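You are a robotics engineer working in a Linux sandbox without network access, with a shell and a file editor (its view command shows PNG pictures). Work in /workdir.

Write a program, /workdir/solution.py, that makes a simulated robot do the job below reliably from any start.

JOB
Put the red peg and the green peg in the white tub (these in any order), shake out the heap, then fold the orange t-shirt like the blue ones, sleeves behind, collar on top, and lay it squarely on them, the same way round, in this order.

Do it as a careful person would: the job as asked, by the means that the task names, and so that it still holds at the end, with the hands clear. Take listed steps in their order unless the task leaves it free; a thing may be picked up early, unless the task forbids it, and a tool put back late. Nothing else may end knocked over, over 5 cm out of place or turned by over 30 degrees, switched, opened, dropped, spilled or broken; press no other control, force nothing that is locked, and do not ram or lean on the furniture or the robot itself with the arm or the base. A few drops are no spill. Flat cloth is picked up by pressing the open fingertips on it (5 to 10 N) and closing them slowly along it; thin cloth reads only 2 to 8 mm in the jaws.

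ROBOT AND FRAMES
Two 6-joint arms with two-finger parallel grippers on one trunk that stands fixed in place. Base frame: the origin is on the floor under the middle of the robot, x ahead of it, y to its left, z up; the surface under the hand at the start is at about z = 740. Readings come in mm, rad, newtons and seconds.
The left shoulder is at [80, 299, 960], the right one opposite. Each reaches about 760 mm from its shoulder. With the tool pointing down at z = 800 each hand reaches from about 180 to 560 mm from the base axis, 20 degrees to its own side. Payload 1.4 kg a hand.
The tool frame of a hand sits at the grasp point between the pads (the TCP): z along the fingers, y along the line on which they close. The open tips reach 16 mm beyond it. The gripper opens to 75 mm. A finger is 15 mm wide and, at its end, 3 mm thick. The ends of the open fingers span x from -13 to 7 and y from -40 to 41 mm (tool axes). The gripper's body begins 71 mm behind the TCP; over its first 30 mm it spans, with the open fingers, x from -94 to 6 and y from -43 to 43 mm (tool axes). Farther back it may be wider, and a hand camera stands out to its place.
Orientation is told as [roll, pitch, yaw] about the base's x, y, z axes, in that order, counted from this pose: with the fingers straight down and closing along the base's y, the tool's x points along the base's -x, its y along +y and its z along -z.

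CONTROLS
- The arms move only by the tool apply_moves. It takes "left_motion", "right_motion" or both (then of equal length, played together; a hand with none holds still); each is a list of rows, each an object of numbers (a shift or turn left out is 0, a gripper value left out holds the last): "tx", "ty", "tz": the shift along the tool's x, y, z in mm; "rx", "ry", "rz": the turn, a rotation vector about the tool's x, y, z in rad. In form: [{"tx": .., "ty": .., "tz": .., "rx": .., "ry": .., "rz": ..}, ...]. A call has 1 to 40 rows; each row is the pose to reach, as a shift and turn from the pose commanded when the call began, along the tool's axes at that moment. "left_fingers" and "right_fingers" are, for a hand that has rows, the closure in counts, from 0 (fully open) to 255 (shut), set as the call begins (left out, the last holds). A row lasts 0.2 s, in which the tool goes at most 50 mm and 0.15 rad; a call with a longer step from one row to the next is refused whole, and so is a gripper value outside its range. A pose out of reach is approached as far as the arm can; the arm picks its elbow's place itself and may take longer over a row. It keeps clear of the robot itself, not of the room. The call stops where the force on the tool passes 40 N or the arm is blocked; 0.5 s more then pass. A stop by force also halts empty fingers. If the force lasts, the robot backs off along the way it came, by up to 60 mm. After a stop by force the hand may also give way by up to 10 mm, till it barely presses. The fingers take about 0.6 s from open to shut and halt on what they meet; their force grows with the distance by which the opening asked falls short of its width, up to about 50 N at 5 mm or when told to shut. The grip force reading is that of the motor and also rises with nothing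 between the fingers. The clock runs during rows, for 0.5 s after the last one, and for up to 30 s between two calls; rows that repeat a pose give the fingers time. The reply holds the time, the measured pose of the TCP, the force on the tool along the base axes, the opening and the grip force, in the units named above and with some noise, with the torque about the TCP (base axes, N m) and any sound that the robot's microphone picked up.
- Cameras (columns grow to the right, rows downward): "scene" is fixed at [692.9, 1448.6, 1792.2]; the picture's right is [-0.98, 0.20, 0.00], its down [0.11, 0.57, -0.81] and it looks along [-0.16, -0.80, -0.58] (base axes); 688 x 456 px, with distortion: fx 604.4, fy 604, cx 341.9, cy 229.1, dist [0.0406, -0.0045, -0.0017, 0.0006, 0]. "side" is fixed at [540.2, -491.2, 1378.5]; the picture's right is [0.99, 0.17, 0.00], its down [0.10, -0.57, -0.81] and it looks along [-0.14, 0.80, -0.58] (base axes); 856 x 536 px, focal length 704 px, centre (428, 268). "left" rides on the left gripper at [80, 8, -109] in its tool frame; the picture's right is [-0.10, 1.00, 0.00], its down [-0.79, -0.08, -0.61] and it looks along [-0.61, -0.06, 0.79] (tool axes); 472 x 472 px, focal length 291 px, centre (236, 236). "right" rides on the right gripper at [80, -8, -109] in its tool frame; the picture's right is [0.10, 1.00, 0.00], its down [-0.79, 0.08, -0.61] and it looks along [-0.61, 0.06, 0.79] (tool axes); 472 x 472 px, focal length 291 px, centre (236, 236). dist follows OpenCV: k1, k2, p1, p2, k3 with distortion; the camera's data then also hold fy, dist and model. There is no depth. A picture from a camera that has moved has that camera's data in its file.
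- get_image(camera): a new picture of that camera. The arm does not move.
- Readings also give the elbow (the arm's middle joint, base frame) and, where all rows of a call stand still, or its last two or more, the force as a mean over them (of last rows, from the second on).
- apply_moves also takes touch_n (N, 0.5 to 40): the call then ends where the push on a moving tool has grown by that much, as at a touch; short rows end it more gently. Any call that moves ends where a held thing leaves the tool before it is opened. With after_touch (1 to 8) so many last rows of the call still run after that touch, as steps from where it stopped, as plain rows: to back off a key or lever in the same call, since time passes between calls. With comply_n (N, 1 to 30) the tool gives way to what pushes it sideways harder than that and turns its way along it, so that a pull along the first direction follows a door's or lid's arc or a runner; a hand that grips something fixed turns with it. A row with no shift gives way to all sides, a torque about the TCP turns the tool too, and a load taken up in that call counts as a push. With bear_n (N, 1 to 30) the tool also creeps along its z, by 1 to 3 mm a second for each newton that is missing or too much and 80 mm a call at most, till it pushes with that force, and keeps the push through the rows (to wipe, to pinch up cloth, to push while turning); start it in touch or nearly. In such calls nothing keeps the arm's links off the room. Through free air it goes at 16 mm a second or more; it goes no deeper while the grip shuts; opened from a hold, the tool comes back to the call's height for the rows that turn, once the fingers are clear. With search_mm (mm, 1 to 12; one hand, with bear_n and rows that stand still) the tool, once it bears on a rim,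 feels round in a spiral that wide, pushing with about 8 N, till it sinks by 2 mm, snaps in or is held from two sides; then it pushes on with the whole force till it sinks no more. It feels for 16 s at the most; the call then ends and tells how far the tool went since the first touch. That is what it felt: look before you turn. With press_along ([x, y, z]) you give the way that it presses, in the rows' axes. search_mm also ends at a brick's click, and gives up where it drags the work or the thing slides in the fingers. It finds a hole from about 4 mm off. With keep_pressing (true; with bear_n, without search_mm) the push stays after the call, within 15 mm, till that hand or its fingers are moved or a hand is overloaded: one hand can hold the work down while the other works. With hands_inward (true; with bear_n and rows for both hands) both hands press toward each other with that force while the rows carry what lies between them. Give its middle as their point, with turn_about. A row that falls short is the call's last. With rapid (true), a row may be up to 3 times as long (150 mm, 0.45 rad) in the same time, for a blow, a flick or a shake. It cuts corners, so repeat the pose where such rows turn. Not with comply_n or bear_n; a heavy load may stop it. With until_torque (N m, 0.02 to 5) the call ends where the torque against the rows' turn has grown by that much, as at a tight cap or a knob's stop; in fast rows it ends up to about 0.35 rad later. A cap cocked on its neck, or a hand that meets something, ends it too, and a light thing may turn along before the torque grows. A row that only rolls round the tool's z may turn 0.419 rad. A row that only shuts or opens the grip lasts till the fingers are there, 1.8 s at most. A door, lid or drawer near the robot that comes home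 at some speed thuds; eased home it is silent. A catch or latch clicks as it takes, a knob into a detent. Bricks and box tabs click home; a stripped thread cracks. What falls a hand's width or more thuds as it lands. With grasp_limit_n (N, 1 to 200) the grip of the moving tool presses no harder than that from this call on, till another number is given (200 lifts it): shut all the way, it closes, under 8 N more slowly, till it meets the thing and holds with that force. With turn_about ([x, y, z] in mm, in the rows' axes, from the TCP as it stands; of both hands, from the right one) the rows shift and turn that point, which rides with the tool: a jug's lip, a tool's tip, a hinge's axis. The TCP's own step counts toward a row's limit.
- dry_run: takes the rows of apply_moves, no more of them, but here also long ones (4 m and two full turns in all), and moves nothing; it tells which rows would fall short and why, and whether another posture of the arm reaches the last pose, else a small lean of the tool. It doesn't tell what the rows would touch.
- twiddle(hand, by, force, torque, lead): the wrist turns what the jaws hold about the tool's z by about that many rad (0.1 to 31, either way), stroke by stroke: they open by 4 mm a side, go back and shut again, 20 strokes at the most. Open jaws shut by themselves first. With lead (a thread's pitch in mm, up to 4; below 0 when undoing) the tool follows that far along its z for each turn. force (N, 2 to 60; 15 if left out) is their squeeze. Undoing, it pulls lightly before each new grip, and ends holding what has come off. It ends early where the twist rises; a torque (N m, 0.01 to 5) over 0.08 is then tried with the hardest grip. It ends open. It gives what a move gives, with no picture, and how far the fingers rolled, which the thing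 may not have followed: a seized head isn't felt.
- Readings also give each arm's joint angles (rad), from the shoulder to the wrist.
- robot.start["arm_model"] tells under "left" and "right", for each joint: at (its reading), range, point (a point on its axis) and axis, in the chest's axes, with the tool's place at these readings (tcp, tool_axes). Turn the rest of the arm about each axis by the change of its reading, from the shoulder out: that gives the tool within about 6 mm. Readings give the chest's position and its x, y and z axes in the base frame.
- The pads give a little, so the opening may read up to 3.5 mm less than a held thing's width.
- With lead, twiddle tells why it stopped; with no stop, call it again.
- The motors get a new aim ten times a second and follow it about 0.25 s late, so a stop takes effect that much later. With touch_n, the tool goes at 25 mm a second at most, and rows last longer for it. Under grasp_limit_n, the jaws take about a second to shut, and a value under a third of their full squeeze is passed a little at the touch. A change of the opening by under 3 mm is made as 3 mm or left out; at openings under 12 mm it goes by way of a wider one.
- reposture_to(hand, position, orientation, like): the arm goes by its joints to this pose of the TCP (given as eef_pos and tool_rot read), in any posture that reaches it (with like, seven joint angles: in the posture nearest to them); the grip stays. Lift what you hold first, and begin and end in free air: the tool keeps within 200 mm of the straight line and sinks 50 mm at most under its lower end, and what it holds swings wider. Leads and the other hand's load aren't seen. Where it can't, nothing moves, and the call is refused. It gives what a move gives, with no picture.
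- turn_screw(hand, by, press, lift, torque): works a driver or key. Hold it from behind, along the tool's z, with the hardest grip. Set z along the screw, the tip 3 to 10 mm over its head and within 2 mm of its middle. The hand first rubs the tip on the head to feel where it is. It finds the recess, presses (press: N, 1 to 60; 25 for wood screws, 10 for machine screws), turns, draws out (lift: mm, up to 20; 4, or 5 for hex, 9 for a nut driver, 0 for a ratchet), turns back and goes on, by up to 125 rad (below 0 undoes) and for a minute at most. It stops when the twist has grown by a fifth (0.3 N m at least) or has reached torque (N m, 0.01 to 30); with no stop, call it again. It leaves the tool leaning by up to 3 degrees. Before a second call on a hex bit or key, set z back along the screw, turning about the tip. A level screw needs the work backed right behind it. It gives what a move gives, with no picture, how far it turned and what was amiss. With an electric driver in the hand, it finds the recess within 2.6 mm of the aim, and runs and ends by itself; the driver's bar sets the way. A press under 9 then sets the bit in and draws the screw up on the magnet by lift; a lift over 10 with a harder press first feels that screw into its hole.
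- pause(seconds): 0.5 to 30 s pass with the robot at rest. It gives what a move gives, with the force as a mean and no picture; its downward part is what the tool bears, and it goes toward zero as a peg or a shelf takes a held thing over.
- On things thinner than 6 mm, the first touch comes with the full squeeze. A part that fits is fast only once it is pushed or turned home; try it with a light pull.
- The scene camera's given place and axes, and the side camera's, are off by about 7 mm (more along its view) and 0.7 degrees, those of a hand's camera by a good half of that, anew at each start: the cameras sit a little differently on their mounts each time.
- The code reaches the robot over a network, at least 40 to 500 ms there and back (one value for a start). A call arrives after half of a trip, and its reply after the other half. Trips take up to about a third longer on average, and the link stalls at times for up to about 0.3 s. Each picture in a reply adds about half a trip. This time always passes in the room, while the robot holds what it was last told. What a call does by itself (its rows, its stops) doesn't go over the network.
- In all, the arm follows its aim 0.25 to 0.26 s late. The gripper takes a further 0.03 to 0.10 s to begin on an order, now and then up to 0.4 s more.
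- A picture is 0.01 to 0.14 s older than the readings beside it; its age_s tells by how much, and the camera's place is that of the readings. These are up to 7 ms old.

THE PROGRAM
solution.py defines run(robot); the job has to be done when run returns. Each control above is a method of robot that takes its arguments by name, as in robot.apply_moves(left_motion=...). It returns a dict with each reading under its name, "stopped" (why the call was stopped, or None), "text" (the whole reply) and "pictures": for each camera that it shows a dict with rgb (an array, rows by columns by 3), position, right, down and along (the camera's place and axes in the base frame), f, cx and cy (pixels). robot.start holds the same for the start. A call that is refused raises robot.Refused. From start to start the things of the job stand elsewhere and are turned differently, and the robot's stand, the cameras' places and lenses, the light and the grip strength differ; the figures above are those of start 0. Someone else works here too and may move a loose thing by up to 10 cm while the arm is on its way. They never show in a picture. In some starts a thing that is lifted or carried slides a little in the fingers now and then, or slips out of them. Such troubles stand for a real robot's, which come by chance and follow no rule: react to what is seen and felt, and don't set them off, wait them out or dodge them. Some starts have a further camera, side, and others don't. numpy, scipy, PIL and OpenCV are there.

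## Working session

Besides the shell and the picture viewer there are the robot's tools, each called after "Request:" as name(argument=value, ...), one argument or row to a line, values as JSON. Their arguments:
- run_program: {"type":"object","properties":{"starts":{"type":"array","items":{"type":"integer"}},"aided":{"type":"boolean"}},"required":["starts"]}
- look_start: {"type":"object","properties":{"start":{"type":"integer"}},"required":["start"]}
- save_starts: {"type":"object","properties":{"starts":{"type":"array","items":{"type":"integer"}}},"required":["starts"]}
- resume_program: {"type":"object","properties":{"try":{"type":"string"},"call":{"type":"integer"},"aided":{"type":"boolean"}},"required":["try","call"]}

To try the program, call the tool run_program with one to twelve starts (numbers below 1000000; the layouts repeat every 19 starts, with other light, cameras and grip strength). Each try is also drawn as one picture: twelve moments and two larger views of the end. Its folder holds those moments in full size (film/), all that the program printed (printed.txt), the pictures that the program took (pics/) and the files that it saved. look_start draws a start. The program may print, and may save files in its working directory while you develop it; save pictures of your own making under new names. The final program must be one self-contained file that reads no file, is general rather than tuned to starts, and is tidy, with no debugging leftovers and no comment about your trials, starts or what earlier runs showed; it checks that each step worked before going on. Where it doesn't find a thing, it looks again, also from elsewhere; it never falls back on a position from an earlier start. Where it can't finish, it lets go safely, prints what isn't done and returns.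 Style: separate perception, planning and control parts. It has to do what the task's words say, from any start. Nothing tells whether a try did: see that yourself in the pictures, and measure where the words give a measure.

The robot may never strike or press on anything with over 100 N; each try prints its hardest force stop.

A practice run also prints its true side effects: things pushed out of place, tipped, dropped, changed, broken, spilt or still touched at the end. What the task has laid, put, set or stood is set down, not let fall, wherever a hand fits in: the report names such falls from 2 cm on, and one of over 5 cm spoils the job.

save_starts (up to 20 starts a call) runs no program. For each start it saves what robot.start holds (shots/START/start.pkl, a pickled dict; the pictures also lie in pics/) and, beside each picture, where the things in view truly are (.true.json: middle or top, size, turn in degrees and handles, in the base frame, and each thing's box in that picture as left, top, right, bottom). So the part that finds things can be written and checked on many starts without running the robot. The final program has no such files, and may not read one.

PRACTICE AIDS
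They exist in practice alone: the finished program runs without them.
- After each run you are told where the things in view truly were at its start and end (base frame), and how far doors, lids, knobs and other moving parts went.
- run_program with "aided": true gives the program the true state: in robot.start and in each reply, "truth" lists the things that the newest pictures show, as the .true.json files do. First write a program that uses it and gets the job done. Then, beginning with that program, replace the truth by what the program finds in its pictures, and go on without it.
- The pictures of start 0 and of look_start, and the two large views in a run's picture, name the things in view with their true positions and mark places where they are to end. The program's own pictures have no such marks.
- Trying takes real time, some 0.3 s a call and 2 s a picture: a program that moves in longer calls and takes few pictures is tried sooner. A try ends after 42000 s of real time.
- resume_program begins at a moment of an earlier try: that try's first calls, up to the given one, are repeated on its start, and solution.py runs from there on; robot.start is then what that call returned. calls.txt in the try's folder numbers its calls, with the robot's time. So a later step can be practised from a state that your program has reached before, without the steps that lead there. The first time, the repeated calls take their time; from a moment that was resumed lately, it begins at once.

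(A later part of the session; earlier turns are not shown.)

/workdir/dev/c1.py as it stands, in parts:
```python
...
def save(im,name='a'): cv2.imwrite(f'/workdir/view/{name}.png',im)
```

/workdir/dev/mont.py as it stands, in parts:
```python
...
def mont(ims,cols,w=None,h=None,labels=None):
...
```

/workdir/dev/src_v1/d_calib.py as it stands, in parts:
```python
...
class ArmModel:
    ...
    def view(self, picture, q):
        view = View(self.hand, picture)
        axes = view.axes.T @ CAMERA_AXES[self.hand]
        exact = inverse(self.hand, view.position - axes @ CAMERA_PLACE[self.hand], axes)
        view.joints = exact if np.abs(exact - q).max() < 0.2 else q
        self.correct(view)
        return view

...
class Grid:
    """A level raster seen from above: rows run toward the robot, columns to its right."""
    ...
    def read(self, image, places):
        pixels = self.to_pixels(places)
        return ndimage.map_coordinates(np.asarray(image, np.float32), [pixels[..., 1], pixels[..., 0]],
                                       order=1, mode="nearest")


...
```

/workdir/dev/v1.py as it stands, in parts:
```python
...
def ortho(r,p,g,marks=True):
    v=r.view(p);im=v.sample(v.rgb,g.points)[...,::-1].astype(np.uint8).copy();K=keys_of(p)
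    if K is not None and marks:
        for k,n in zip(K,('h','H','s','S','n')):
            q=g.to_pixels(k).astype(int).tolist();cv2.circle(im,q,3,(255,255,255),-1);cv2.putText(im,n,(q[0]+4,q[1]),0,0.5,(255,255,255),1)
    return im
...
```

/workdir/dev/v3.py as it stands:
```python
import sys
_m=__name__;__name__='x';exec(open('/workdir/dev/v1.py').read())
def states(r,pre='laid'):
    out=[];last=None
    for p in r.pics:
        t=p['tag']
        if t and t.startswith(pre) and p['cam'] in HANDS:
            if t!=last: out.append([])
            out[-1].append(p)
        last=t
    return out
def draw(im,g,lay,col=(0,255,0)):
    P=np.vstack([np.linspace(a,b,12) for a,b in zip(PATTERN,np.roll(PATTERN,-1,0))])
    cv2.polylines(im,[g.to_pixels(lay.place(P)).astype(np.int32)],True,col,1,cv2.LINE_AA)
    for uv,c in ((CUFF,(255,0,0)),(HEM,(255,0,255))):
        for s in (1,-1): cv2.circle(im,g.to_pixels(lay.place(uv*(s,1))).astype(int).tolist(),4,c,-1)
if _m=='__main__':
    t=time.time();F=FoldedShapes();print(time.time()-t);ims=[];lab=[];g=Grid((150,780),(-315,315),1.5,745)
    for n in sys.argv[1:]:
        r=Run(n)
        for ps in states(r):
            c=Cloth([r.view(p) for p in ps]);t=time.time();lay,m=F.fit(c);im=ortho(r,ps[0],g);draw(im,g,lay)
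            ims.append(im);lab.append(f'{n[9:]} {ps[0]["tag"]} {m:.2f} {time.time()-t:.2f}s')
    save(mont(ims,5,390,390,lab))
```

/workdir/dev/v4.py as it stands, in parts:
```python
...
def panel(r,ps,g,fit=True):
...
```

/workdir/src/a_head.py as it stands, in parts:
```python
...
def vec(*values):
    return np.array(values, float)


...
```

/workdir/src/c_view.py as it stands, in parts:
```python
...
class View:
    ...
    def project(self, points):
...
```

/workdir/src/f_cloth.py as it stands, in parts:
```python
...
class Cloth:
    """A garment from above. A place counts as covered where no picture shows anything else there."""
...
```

Request:
run_program(
  starts=[24,25,26,27,28,29,30,31,32,33,34,35],
  aided=true,
)

```text
start 24: the program ran to its end; ended at 202 s after 94 calls; force stops 0; side effects: none; picture: runs/009_start24/film.png
truly, at the start (base frame, mm): red peg middle [486.0, 298.0, 748.0], turned -76.0 degrees; peg tub top [520.0, 434.0, 744.0], turned -95.0 degrees; green peg middle [558.0, 270.0, 748.0], turned -116.0 degrees; orange t-shirt middle [588.0, -9.0, 767.0], its own corners (two of the hem, then the upper outer ends) [[572.0, 22.0, 745.0], [567.0, -5.0, 741.0], [499.0, -69.0, 741.0], [684.0, 14.0, 742.0]], the middle of its top edge [600.0, -54.0, 743.0], 22% lying open; white tub middle [520.0, 434.0, 763.0], turned -95.0 degrees
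truly, at the end (base frame, mm): red peg middle [512.0, 453.0, 752.0], turned 21.0 degrees; peg tub top [520.0, 434.0, 744.0], turned -95.0 degrees; green peg middle [516.0, 422.0, 752.0], turned 13.0 degrees; orange t-shirt middle [397.0, 5.0, 745.0], its own corners (two of the hem, then the upper outer ends) [[326.0, -179.0, 746.0], [532.0, -219.0, 746.0], [626.0, 87.0, 744.0], [260.0, 153.0, 753.0]], the middle of its top edge [390.0, 181.0, 743.0], 83% lying open
EXC

start 25: the program ran to its end; ended at 165 s after 95 calls; force stops 0; side effects: none; picture: runs/009_start25/film.png
truly, at the start (base frame, mm): red peg middle [483.0, 269.0, 748.0], turned -86.0 degrees; peg tub top [505.0, 418.0, 744.0], turned -72.0 degrees; green peg middle [539.0, 270.0, 748.0], turned -81.0 degrees; orange t-shirt middle [582.0, -11.0, 767.0], its own corners (two of the hem, then the upper outer ends) [[598.0, -42.0, 745.0], [603.0, -15.0, 741.0], [671.0, 49.0, 741.0], [486.0, -34.0, 742.0]], the middle of its top edge [570.0, 34.0, 743.0], 22% lying open; white tub middle [505.0, 418.0, 763.0], turned -72.0 degrees; brown carton back wall middle [425.0, 34.0, 675.0], turned to 89.8 degrees (shut 90.0, open 0.0)
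truly, at the end (base frame, mm): red peg middle [499.0, 438.0, 752.0], turned 23.0 degrees; peg tub top [511.0, 418.0, 744.0], turned -72.0 degrees; green peg middle [517.0, 407.0, 752.0], turned -168.0 degrees; orange t-shirt middle [470.0, -363.0, 800.0], its own corners (two of the hem, then the upper outer ends) [[511.0, -276.0, 783.0], [563.0, -379.0, 790.0], [503.0, -315.0, 808.0], [556.0, -349.0, 782.0]], the middle of its top edge [573.0, -370.0, 789.0], 25% lying open; folded blue t-shirt middle [466.0, -367.0, 771.0], turned -82.0 degrees; folded blue t-shirt middle [480.0, -369.0, 750.0], turned -85.0 degrees
truly, parts that move: brown carton back wall turns from 90 (shut) to 0 (open) degrees: 89.8 at the start, 89.8 to 89.8 on the way, 89.8 at the end

start 26: the program ran to its end; ended at 176 s after 95 calls; force stops 0; side effects: none; picture: runs/009_start26/film.png
truly, at the start (base frame, mm): red peg middle [514.0, 251.0, 748.0], turned -89.0 degrees; peg tub top [509.0, 434.0, 744.0], turned -78.0 degrees; green peg middle [578.0, 283.0, 748.0], turned -80.0 degrees; orange t-shirt middle [598.0, -19.0, 770.0], its own corners (two of the hem, then the upper outer ends) [[590.0, 52.0, 742.0], [596.0, -3.0, 741.0], [496.0, -55.0, 741.0], [673.0, 41.0, 741.0]], the middle of its top edge [571.0, -104.0, 745.0], 20% lying open; white tub middle [509.0, 434.0, 763.0], turned -78.0 degrees
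truly, at the end (base frame, mm): red peg middle [507.0, 455.0, 752.0], turned 16.0 degrees; peg tub top [512.0, 441.0, 744.0], turned -75.0 degrees; green peg middle [521.0, 435.0, 752.0], turned -163.0 degrees; orange t-shirt middle [482.0, -361.0, 799.0], its own corners (two of the hem, then the upper outer ends) [[594.0, -344.0, 787.0], [565.0, -383.0, 794.0], [535.0, -328.0, 809.0], [501.0, -413.0, 791.0]], the middle of its top edge [579.0, -400.0, 783.0], 25% lying open; folded blue t-shirt middle [493.0, -359.0, 771.0], turned -103.0 degrees; folded blue t-shirt middle [501.0, -371.0, 750.0], turned -106.0 degrees

start 27: the program ran to its end; ended at 208 s after 95 calls; force stops 0; side effects: none; picture: runs/009_start27/film.png
truly, at the start (base frame, mm): red peg middle [485.0, 281.0, 748.0], turned -87.0 degrees; peg tub top [486.0, 412.0, 744.0], turned -79.0 degrees; green peg middle [562.0, 255.0, 748.0], turned -88.0 degrees; orange t-shirt middle [588.0, -9.0, 767.0], its own corners (two of the hem, then the upper outer ends) [[572.0, 22.0, 745.0], [567.0, -5.0, 741.0], [499.0, -69.0, 741.0], [684.0, 14.0, 742.0]], the middle of its top edge [600.0, -54.0, 743.0], 22% lying open; white tub middle [486.0, 412.0, 763.0], turned -79.0 degrees; checked towel middle [737.0, 301.0, 765.0], its own corners [[777.0, 392.0, 741.0], [727.0, 292.0, 741.0], [696.0, 199.0, 741.0], [822.0, 328.0, 741.0]], 23% lying open
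truly, at the end (base frame, mm): red peg middle [488.0, 439.0, 752.0], turned 23.0 degrees; peg tub top [500.0, 419.0, 744.0], turned -77.0 degrees; green peg middle [502.0, 410.0, 752.0], turned -167.0 degrees; orange t-shirt middle [400.0, -6.0, 745.0], its own corners (two of the hem, then the upper outer ends) [[251.0, -221.0, 752.0], [524.0, -228.0, 744.0], [635.0, 85.0, 748.0], [345.0, 90.0, 756.0]], the middle of its top edge [394.0, 192.0, 742.0], 88% lying open
EXC

start 28: the program ran to its end; ended at 211 s after 99 calls; force stops 0; side effects: none; picture: runs/009_start28/film.png
truly, at the start (base frame, mm): red peg middle [502.0, 278.0, 748.0], turned -82.0 degrees; peg tub top [541.0, 408.0, 744.0], turned -87.0 degrees; green peg middle [585.0, 250.0, 748.0], turned -83.0 degrees; orange t-shirt middle [572.0, -1.0, 770.0], its own corners (two of the hem, then the upper outer ends) [[580.0, -72.0, 742.0], [574.0, -17.0, 741.0], [674.0, 35.0, 741.0], [497.0, -61.0, 741.0]], the middle of its top edge [599.0, 84.0, 745.0], 20% lying open; white tub middle [541.0, 408.0, 763.0], turned -87.0 degrees; folded blue t-shirt middle [479.0, -355.0, 771.0], turned -83.0 degrees; folded blue t-shirt middle [493.0, -357.0, 750.0], turned -86.0 degrees; checked towel middle [737.0, 301.0, 765.0], its own corners [[777.0, 392.0, 741.0], [727.0, 292.0, 741.0], [696.0, 199.0, 741.0], [822.0, 328.0, 741.0]], 23% lying open
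truly, at the end (base frame, mm): red peg middle [530.0, 433.0, 752.0], turned 22.0 degrees; peg tub top [543.0, 413.0, 744.0], turned -84.0 degrees; green peg middle [540.0, 402.0, 752.0], turned -164.0 degrees; orange t-shirt middle [387.0, -5.0, 745.0], its own corners (two of the hem, then the upper outer ends) [[588.0, -160.0, 742.0], [580.0, 146.0, 745.0], [305.0, 234.0, 754.0], [318.0, -236.0, 746.0]], the middle of its top edge [381.0, 5.0, 747.0], 71% lying open
EXC

start 29: the program ran to its end; ended at 190 s after 94 calls; force stops 1, the hardest at 90 N; side effects: none; picture: runs/009_start29/film.png
truly, at the start (base frame, mm): red peg middle [502.0, 283.0, 748.0], turned -92.0 degrees; peg tub top [487.0, 412.0, 744.0], turned -92.0 degrees; green peg middle [578.0, 281.0, 748.0], turned -105.0 degrees; orange t-shirt middle [598.0, -19.0, 770.0], its own corners (two of the hem, then the upper outer ends) [[590.0, 52.0, 742.0], [596.0, -3.0, 741.0], [496.0, -55.0, 741.0], [673.0, 41.0, 741.0]], the middle of its top edge [571.0, -104.0, 745.0], 20% lying open; white tub middle [487.0, 412.0, 763.0], turned -92.0 degrees; folded blue t-shirt middle [475.0, -374.0, 771.0], turned -94.0 degrees
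truly, at the end (base frame, mm): red peg middle [490.0, 426.0, 752.0], turned 22.0 degrees; peg tub top [495.0, 420.0, 744.0], turned -87.0 degrees; green peg middle [501.0, 407.0, 752.0], turned 11.0 degrees; orange t-shirt middle [407.0, 50.0, 744.0], its own corners (two of the hem, then the upper outer ends) [[424.0, 313.0, 744.0], [323.0, 114.0, 754.0], [238.0, -151.0, 752.0], [667.0, 75.0, 750.0]], the middle of its top edge [490.0, -118.0, 744.0], 88% lying open
EXC

start 30: the program ran to its end; ended at 178 s after 95 calls; force stops 0; side effects: none; picture: runs/009_start30/film.png
truly, at the start (base frame, mm): red peg middle [496.0, 209.0, 748.0], turned -77.0 degrees; peg tub top [515.0, 356.0, 744.0], turned -100.0 degrees; green peg middle [584.0, 219.0, 748.0], turned -87.0 degrees; orange t-shirt middle [588.0, -59.0, 767.0], its own corners (two of the hem, then the upper outer ends) [[572.0, -28.0, 745.0], [567.0, -55.0, 741.0], [499.0, -119.0, 741.0], [684.0, -36.0, 742.0]], the middle of its top edge [600.0, -104.0, 743.0], 22% lying open; white tub middle [515.0, 356.0, 763.0], turned -100.0 degrees
truly, at the end (base frame, mm): red peg middle [514.0, 375.0, 752.0], turned 6.0 degrees; peg tub top [520.0, 353.0, 744.0], turned -105.0 degrees; green peg middle [519.0, 339.0, 752.0], turned 169.0 degrees; orange t-shirt middle [488.0, -444.0, 797.0], its own corners (two of the hem, then the upper outer ends) [[577.0, -363.0, 798.0], [594.0, -452.0, 803.0], [501.0, -374.0, 793.0], [549.0, -423.0, 796.0]], the middle of its top edge [598.0, -434.0, 791.0], 25% lying open; folded blue t-shirt middle [493.0, -430.0, 771.0], turned -74.0 degrees; folded blue t-shirt middle [507.0, -429.0, 750.0], turned -77.0 degrees

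start 31: the program ran to its end; ended at 203 s after 97 calls; force stops 0; side effects: none; picture: runs/009_start31/film.png
truly, at the start (base frame, mm): red peg middle [469.0, 265.0, 748.0], turned -109.0 degrees; peg tub top [533.0, 414.0, 744.0], turned -75.0 degrees; green peg middle [571.0, 254.0, 748.0], turned -70.0 degrees; orange t-shirt middle [582.0, -11.0, 767.0], its own corners (two of the hem, then the upper outer ends) [[598.0, -42.0, 745.0], [603.0, -15.0, 741.0], [671.0, 49.0, 741.0], [486.0, -34.0, 742.0]], the middle of its top edge [570.0, 34.0, 743.0], 22% lying open; white tub middle [533.0, 414.0, 763.0], turned -75.0 degrees
truly, at the end (base frame, mm): red peg middle [540.0, 429.0, 752.0], turned -177.0 degrees; peg tub top [539.0, 415.0, 744.0], turned -81.0 degrees; green peg middle [546.0, 398.0, 752.0], turned -172.0 degrees; orange t-shirt middle [491.0, -398.0, 799.0], its own corners (two of the hem, then the upper outer ends) [[538.0, -385.0, 789.0], [562.0, -469.0, 796.0], [529.0, -361.0, 793.0], [615.0, -307.0, 746.0]], the middle of its top edge [581.0, -412.0, 785.0], 27% lying open; folded blue t-shirt middle [481.0, -399.0, 771.0], turned -97.0 degrees; folded blue t-shirt middle [490.0, -414.0, 750.0], turned -99.0 degrees

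start 32: the program ran to its end; ended at 178 s after 96 calls; force stops 0; side effects: child tee is still touched; picture: runs/009_start32/film.png
truly, at the start (base frame, mm): red peg middle [514.0, 254.0, 748.0], turned -90.0 degrees; peg tub top [515.0, 442.0, 744.0], turned -87.0 degrees; green peg middle [571.0, 282.0, 748.0], turned -76.0 degrees; orange t-shirt middle [572.0, -1.0, 770.0], its own corners (two of the hem, then the upper outer ends) [[580.0, -72.0, 742.0], [574.0, -17.0, 741.0], [674.0, 35.0, 741.0], [497.0, -61.0, 741.0]], the middle of its top edge [599.0, 84.0, 745.0], 20% lying open; white tub middle [515.0, 442.0, 763.0], turned -87.0 degrees
truly, at the end (base frame, mm): red peg middle [510.0, 453.0, 752.0], turned 15.0 degrees; peg tub top [515.0, 443.0, 744.0], turned -87.0 degrees; green peg middle [521.0, 432.0, 752.0], turned -166.0 degrees; orange t-shirt middle [295.0, 191.0, 911.0], its own corners (two of the hem, then the upper outer ends) [[307.0, 178.0, 1204.0], [342.0, 142.0, 922.0], [244.0, 203.0, 742.0], [343.0, 165.0, 846.0]], the middle of its top edge [291.0, 183.0, 762.0], 12% lying open
EXC

start 33: the program ran to its end; ended at 217 s after 94 calls; force stops 0; side effects: none; picture: runs/009_start33/film.png
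truly, at the start (base frame, mm): red peg middle [498.0, 325.0, 748.0], turned -91.0 degrees; peg tub top [505.0, 463.0, 744.0], turned -82.0 degrees; green peg middle [554.0, 306.0, 748.0], turned -99.0 degrees; orange t-shirt middle [598.0, 31.0, 770.0], its own corners (two of the hem, then the upper outer ends) [[590.0, 102.0, 742.0], [596.0, 47.0, 741.0], [496.0, -5.0, 741.0], [673.0, 91.0, 741.0]], the middle of its top edge [571.0, -54.0, 745.0], 20% lying open; white tub middle [505.0, 463.0, 763.0], turned -82.0 degrees
truly, at the end (base frame, mm): red peg middle [501.0, 490.0, 752.0], turned -149.0 degrees; peg tub top [509.0, 468.0, 744.0], turned -81.0 degrees; green peg middle [515.0, 457.0, 752.0], turned 21.0 degrees; orange t-shirt middle [359.0, 18.0, 748.0], its own corners (two of the hem, then the upper outer ends) [[403.0, 166.0, 754.0], [355.0, 195.0, 750.0], [280.0, -83.0, 766.0], [569.0, -12.0, 744.0]], the middle of its top edge [342.0, -141.0, 742.0], 66% lying open
EXC

start 34: the program ran to its end; ended at 181 s after 91 calls; force stops 0; side effects: none; picture: runs/009_start34/film.png
truly, at the start (base frame, mm): red peg middle [508.0, 320.0, 748.0], turned -87.0 degrees; peg tub top [486.0, 467.0, 744.0], turned -117.0 degrees; green peg middle [576.0, 317.0, 748.0], turned -100.0 degrees; orange t-shirt middle [598.0, 41.0, 769.0], its own corners (two of the hem, then the upper outer ends) [[635.0, 25.0, 741.0], [584.0, 22.0, 741.0], [483.0, 22.0, 741.0], [639.0, 100.0, 741.0]], the middle of its top edge [576.0, 33.0, 789.0], 20% lying open; white tub middle [486.0, 467.0, 763.0], turned -117.0 degrees; folded blue t-shirt middle [462.0, -321.0, 771.0], turned -105.0 degrees
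truly, at the end (base frame, mm): red peg middle [474.0, 487.0, 752.0], turned 27.0 degrees; peg tub top [487.0, 469.0, 744.0], turned -116.0 degrees; green peg middle [487.0, 456.0, 752.0], turned 16.0 degrees; orange t-shirt middle [427.0, 57.0, 745.0], its own corners (two of the hem, then the upper outer ends) [[304.0, -169.0, 745.0], [550.0, -156.0, 742.0], [645.0, 134.0, 741.0], [312.0, 181.0, 746.0]], the middle of its top edge [412.0, 243.0, 742.0], 87% lying open
EXC

start 35: the program ran to its end; ended at 257 s after 107 calls; force stops 0; side effects: none; picture: runs/009_start35/film.png
truly, at the start (base frame, mm): red peg middle [471.0, 288.0, 748.0], turned -51.0 degrees; peg tub top [497.0, 441.0, 744.0], turned -87.0 degrees; green peg middle [549.0, 259.0, 748.0], turned -97.0 degrees; orange t-shirt middle [588.0, -9.0, 767.0], its own corners (two of the hem, then the upper outer ends) [[572.0, 22.0, 745.0], [567.0, -5.0, 741.0], [499.0, -69.0, 741.0], [684.0, 14.0, 742.0]], the middle of its top edge [600.0, -54.0, 743.0], 22% lying open; brown carton back wall middle [425.0, 34.0, 675.0], turned to 89.8 degrees (shut 90.0, open 0.0); white tub middle [497.0, 441.0, 763.0], turned -87.0 degrees
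truly, at the end (base frame, mm): red peg middle [485.0, 459.0, 752.0], turned 29.0 degrees; peg tub top [500.0, 440.0, 744.0], turned -89.0 degrees; green peg middle [501.0, 427.0, 752.0], turned 16.0 degrees; orange t-shirt middle [474.0, -375.0, 800.0], its own corners (two of the hem, then the upper outer ends) [[521.0, -350.0, 783.0], [513.0, -433.0, 783.0], [569.0, -378.0, 783.0], [573.0, -279.0, 756.0]], the middle of its top edge [560.0, -397.0, 787.0], 27% lying open; folded blue t-shirt middle [464.0, -368.0, 771.0], turned -96.0 degrees; folded blue t-shirt middle [473.0, -382.0, 750.0], turned -98.0 degrees
truly, parts that move: brown carton back wall turns from 90 (shut) to 0 (open) degrees: 89.8 at the start, 89.8 to 89.8 on the way, 89.8 at the end
```

```bash
cd /workdir; grep -E "TROUBLE|short by|STOP|Error|stack|END|tuck" runs/009_start*/notes.txt | cut -c15-16,27-200 | grep -v "cloth,frame"; cat > dev/v5.py <<'E'
import sys
__name__='x';exec(open('/workdir/dev/v4.py').read())
ims=[];lab=[]
def crop(r,p,pt,R):
    v=r.view(p);u,w=v.project(pt).astype(int);return v.rgb[max(w-R,0):w+R,max(u-R,0):u+R,::-1]
for n in sys.argv[2:]:
    r=Run(sys.argv[1]+'_start'+n);S=states(r,'s')
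    for k,ps in enumerate(S[-2:]):
        c=Cloth([r.view(p) for p in ps]);m=(c.outline.max(0)+c.outline.min(0))/2;R=max(150,np.ptp(c.outline,axis=0).max()/2+15)
        a,b=panel(r,ps,Grid((m[0]-R,m[0]+R),(m[1]-R,m[1]+R),R/165,747),False);ims.append(a);lab.append(b)
        x=[p for p in r.pics if p['tag']=='x'+ps[0]['tag'][1:] and p['cam']=='scene']
        for j in range(k+1):
            if j<len(x): s=x[j]['state'];ims.append(crop(r,x[j],vec(*s['right_eef_pos'])-(0,0 if k else -200,110),60 if k else 110))
            else: ims.append(ims[-1]*0)
            lab.append('')
    e=[p for p in r.pics if p['tag']=='end']
    if e:
        m=Cloth([r.view(e[-1])],z=795).middle;ims.append(ortho(r,e[-1],Grid((m[0]-170,m[0]+170),(m[1]-170,m[1]+170),1,790),False));lab.append('end')
    else: ims.append(ims[-1]*0);lab.append('')
save(mont(ims,6,320,320,lab))
E
python3 dev/v5.py 009 25 26 30 31 35
```

```text
25:[76 122s 15m] tuck_sides Cloth(1306 sun) Frame([394. 183.] -175)
25:[84 142s 21m] stack Cloth(723 sun) Box([486.  -4.] [180. 427.] 88 over 6 fill 0.94)
25:[95 165s 27m] END Box([ 470. -363.] [189. 208.] 4 over 7 fill 0.82)
26:[76 132s 17m] tuck_sides Cloth(1334 sun) Frame([ 434. -154.] 1)
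26:[84 154s 22m] stack Cloth(698 sun) Box([491.   5.] [172. 434.] -89 over 12 fill 0.94)
26:[95 176s 28m] END Box([ 488. -365.] [167. 207.] -19 over 4 fill 0.90)
29:[77 148s 20m] right hand out of reach, approached as far as the arm can: row 13 (row 13: the arm would meet the other arm; short by 25.0 mm and 0.07 rad)
29:[78 150s 20m] left hand out of reach, approached as far as the arm can: row 5 (row 5: the arm would meet the other arm; short by 45.0 mm and 0.07 rad)
29:[78 150s 20m] TROUBLE pinch a move fell short 0.0 0.0
29:[79 151s 20m] left hand out of reach, approached as far as the arm can: row 3 (row 3: the arm would meet the other arm; short by 5.0 mm and 0.0 rad)
29:[80 153s 20m] STOP stopped (right hand): the arm was blocked; the commanded pose is now the measured one
29:[84 159s 20m] STOP stopped in row 7 (left hand): the force on the tool passed its limit at 90 N (the readings are from after the stop); the commanded pose is now the measure
29:[84 159s 20m] TROUBLE pinch stopped in row 7 (left hand): the force on the tool passed its limit at 90 N (the readings are from after the stop); the commanded pose is now th
30:[76 132s 18m] tuck_sides Cloth(1315 sun) Frame([418. 151.] -178)
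30:[84 153s 23m] stack Cloth(677 sun) Box([471. -36.] [171. 427.] 93 over 8 fill 0.93)
30:[95 177s 28m] END Box([ 496. -451.] [177. 222.] 13 over 4 fill 0.93)
31:[78 149s 15m] tuck_sides Cloth(1379 sun) Frame([432. 169.] 179)
31:[86 173s 20m] stack Cloth(722 sun) Box([494. -34.] [174. 434.] 88 over 12 fill 0.96)
31:[97 202s 27m] END Box([ 503. -393.] [197. 246.] -13 over 6 fill 0.74)
32:[71 106s 14m] TROUBLE pinch the cloth is not between the fingers 2.6 0.0
32:[76 119s 16m] TROUBLE pinch the cloth is not between the fingers 2.6 0.0
32:[93 169s 28m] TROUBLE lay the cloth is not between the fingers 1.6 2.6
34:[76 131s 18m] TROUBLE pinch the cloth is not between the fingers 3.0 1.6
35:[63 124s 12m] STOP stopped in row 11 (left hand): the held thing left the tool; the commanded pose is now the measured one
35:[63 124s 12m] TROUBLE lay stopped in row 11 (left hand): the held thing left the tool; the commanded pose is now the measured one 0.0 3.8
35:[88 201s 34m] tuck_sides Cloth(1228 sun) Frame([427. 131.] 173)
35:[96 226s 37m] stack Cloth(729 sun) Box([464. -18.] [200. 427.] 94 over 23 fill 0.85)
35:[107 256s 40m] END Box([ 470. -380.] [183. 232.] 16 over 11 fill 0.84)Traceback (most recent call last):
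  File "/workdir/dev/v5.py", line 20, in <module>
    save(mont(ims,6,320,320,lab))
         ~~~~^^^^^^^^^^^^^^^^^^^
  File "/workdir/dev/mont.py", line 7, in mont
    s=min(w/i.shape[1],h/i.shape[0])
                       ~^~~~~~~~~~~
ZeroDivisionError: division by zero
```

View /workdir/view/a.png

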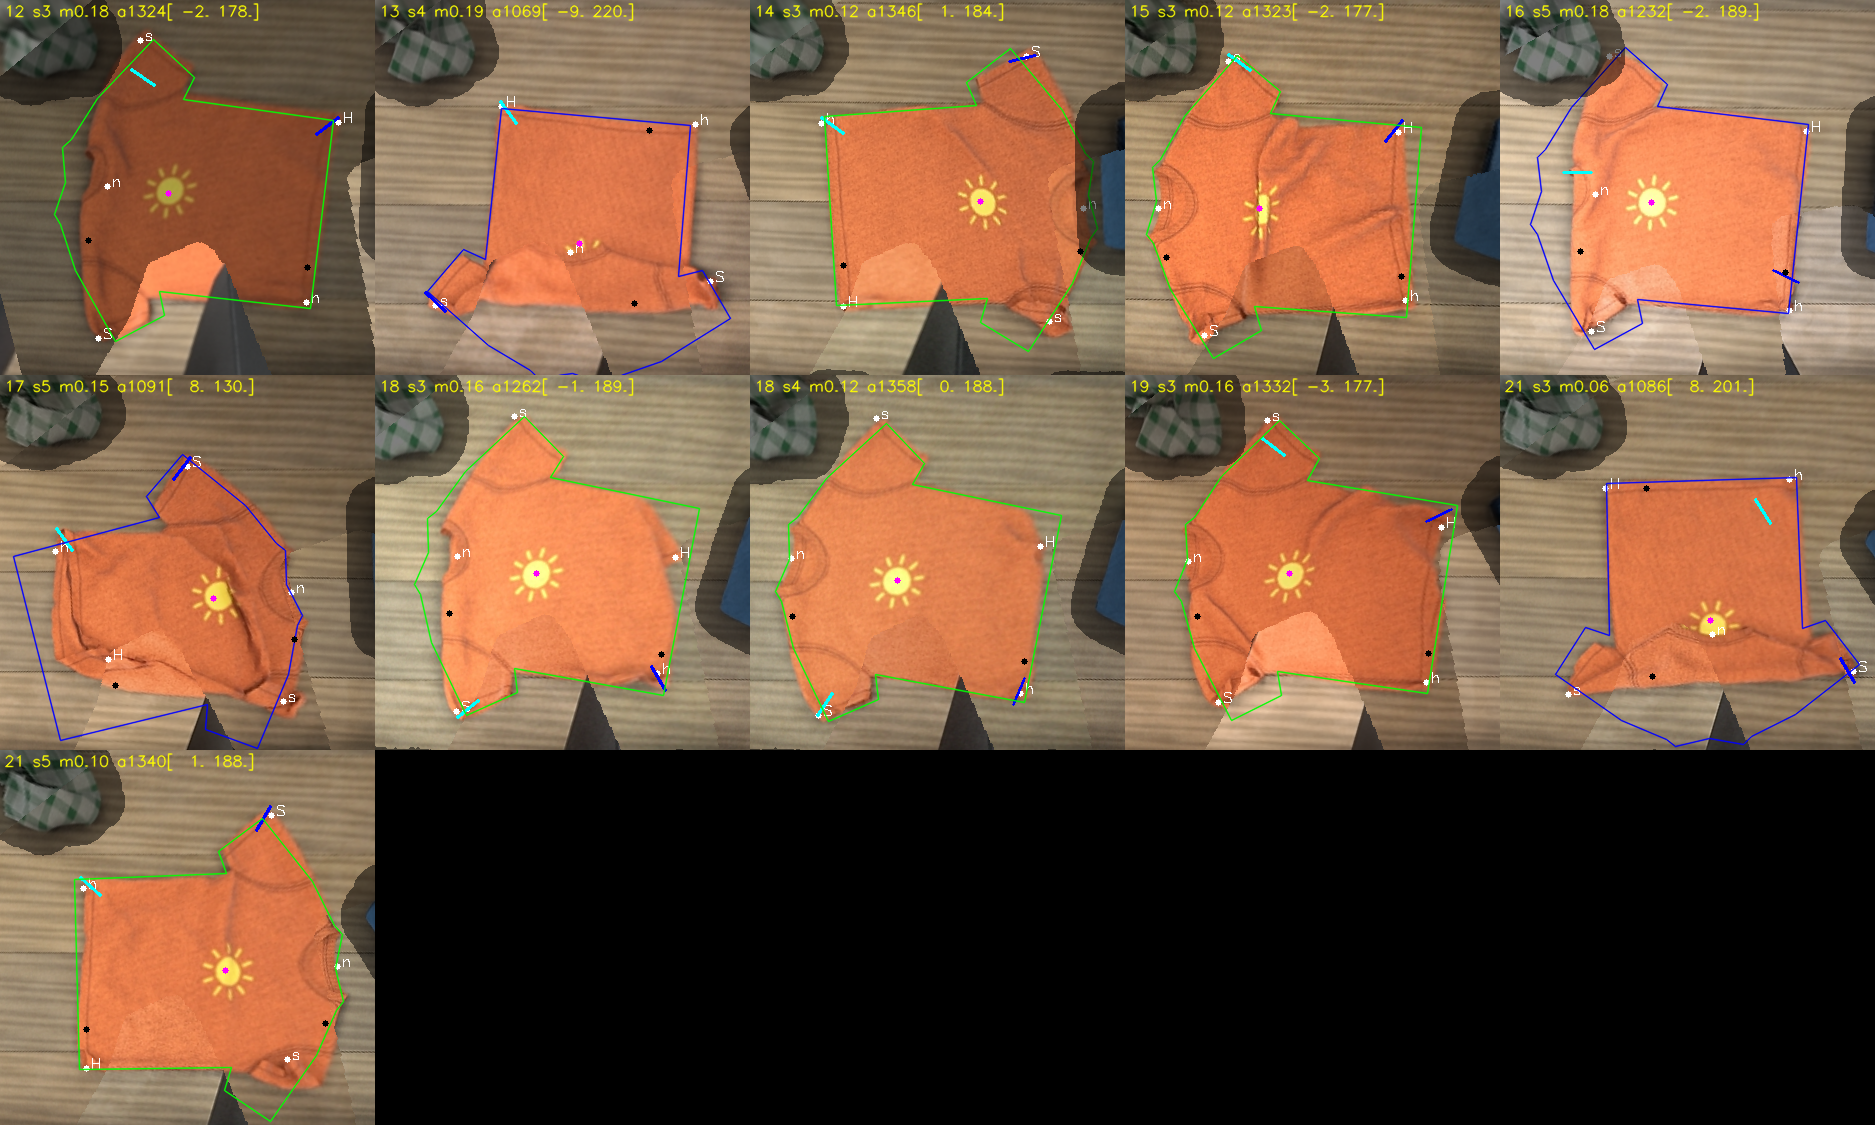

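```bash
cd /workdir && sed -i 's/u,w=v.project(pt).astype(int);/u,w=np.clip(v.project(pt).astype(int),R,np.array(v.rgb.shape[1::-1])-R);/' dev/v5.py && python3 dev/v5.py 009 25 26 30 31 35
```

```text
(no output)
```

View /workdir/view/a.png

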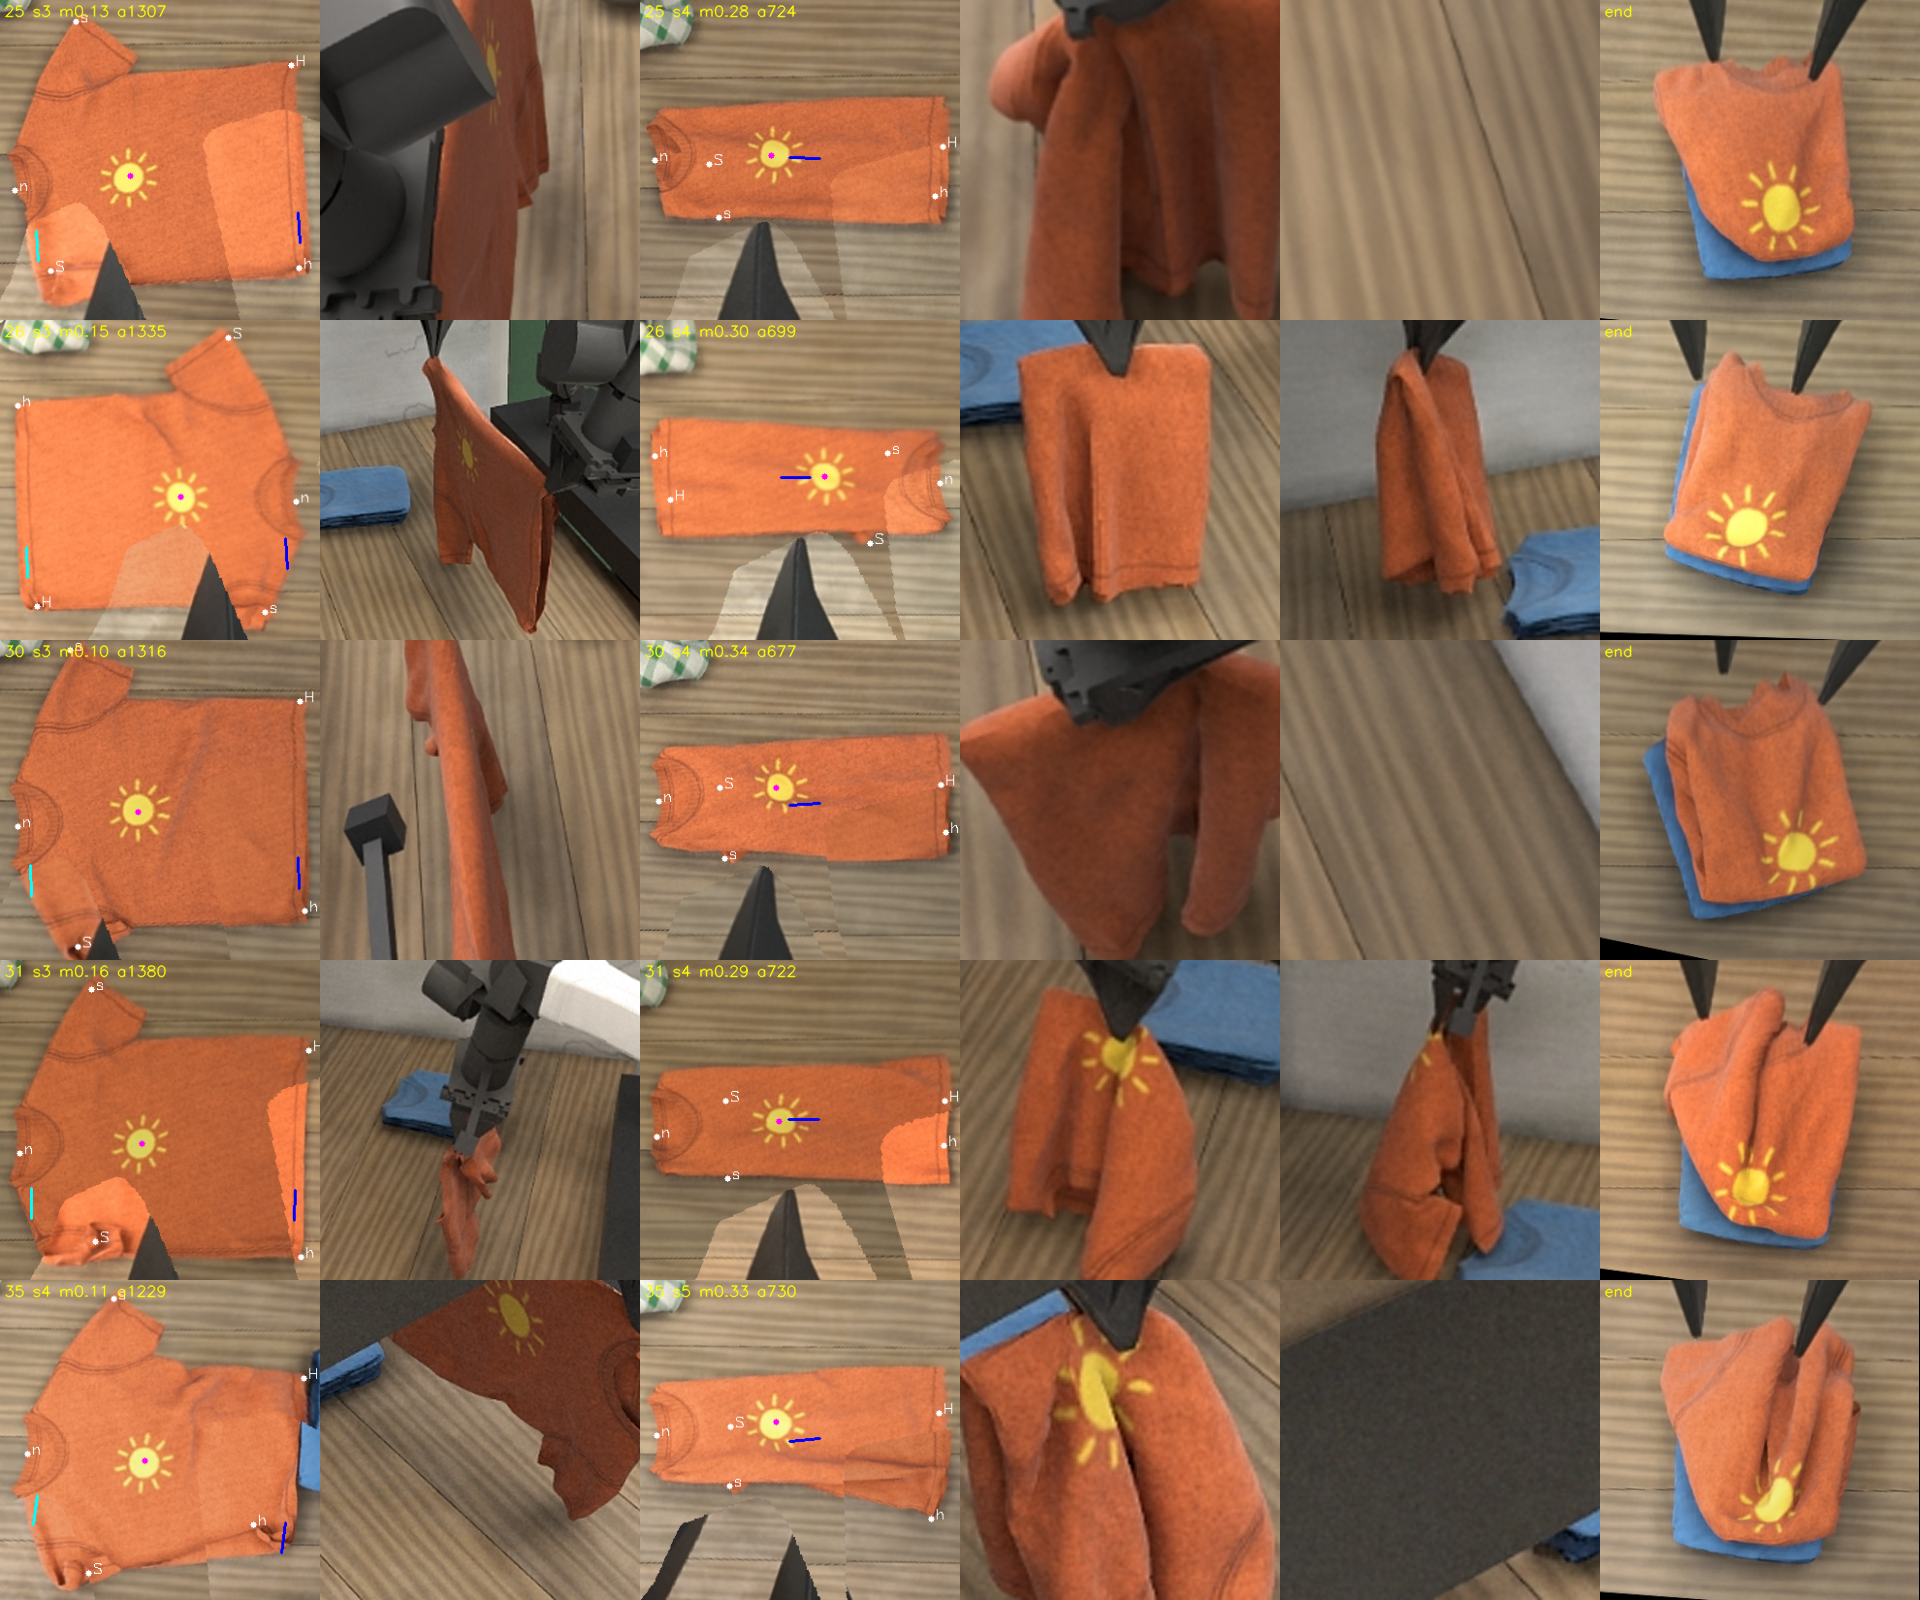

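```bash
cd /workdir && python3 dev/v4.py 009 24 27 28 29 32 33 34 35; sed -n '/S3/,/S5/p' runs/009_start29/notes.txt | cut -c1-150; tail -8 runs/009_start32/notes.txt | cut -c1-150
```

```text
[76 142s 20m] S3 Cloth(756 sun) (0.56, 778.0)
[76 142s 20m] lay_again Cloth(756 sun) Lay([517. 116.] 122 m0.20)
[77 148s 20m] right hand out of reach, approached as far as the arm can: row 13 (row 13: the arm would meet the other arm; short by 25.0 mm and 0.07 r
[78 150s 20m] left hand out of reach, approached as far as the arm can: row 5 (row 5: the arm would meet the other arm; short by 45.0 mm and 0.07 rad)
[78 150s 20m] TROUBLE pinch a move fell short 0.0 0.0
[78 150s 20m] put_down
[79 151s 20m] left hand out of reach, approached as far as the arm can: row 3 (row 3: the arm would meet the other arm; short by 5.0 mm and 0.0 rad)
[80 153s 20m] STOP stopped (right hand): the arm was blocked; the commanded pose is now the measured one
[83 155s 20m] S4 Cloth(515 sun) (0.56, 778.0)
[83 155s 20m] lay_again Cloth(515 sun) Lay([ 533. -106.] 59 m0.65)
[84 159s 20m] STOP stopped in row 7 (left hand): the force on the tool passed its limit at 90 N (the readings are from after the stop); the commanded 
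[84 159s 20m] TROUBLE pinch stopped in row 7 (left hand): the force on the tool passed its limit at 90 N (the readings are from after the stop); the c
[84 159s 20m] put_down
[89 165s 21m] S5 Cloth(735 sun) (0.56, 778.0)
[96 178s 30m] Traceback (most recent call last):
  File "solution.py", line 1726, in run
    cloth,frame=w.open_out(); w.tuck_sides(cloth,frame); cloth=w.survey(); w.stack(cloth,Box(cloth,frame.angle-np.pi/2))
                ~~~~~~~~~~^^
  File "solution.py", line 1559, in open_out
    raise Trouble("the t-shirt did not come to lie flat")
<run_path>.Trouble: the t-shirt did not come to lie flat
```

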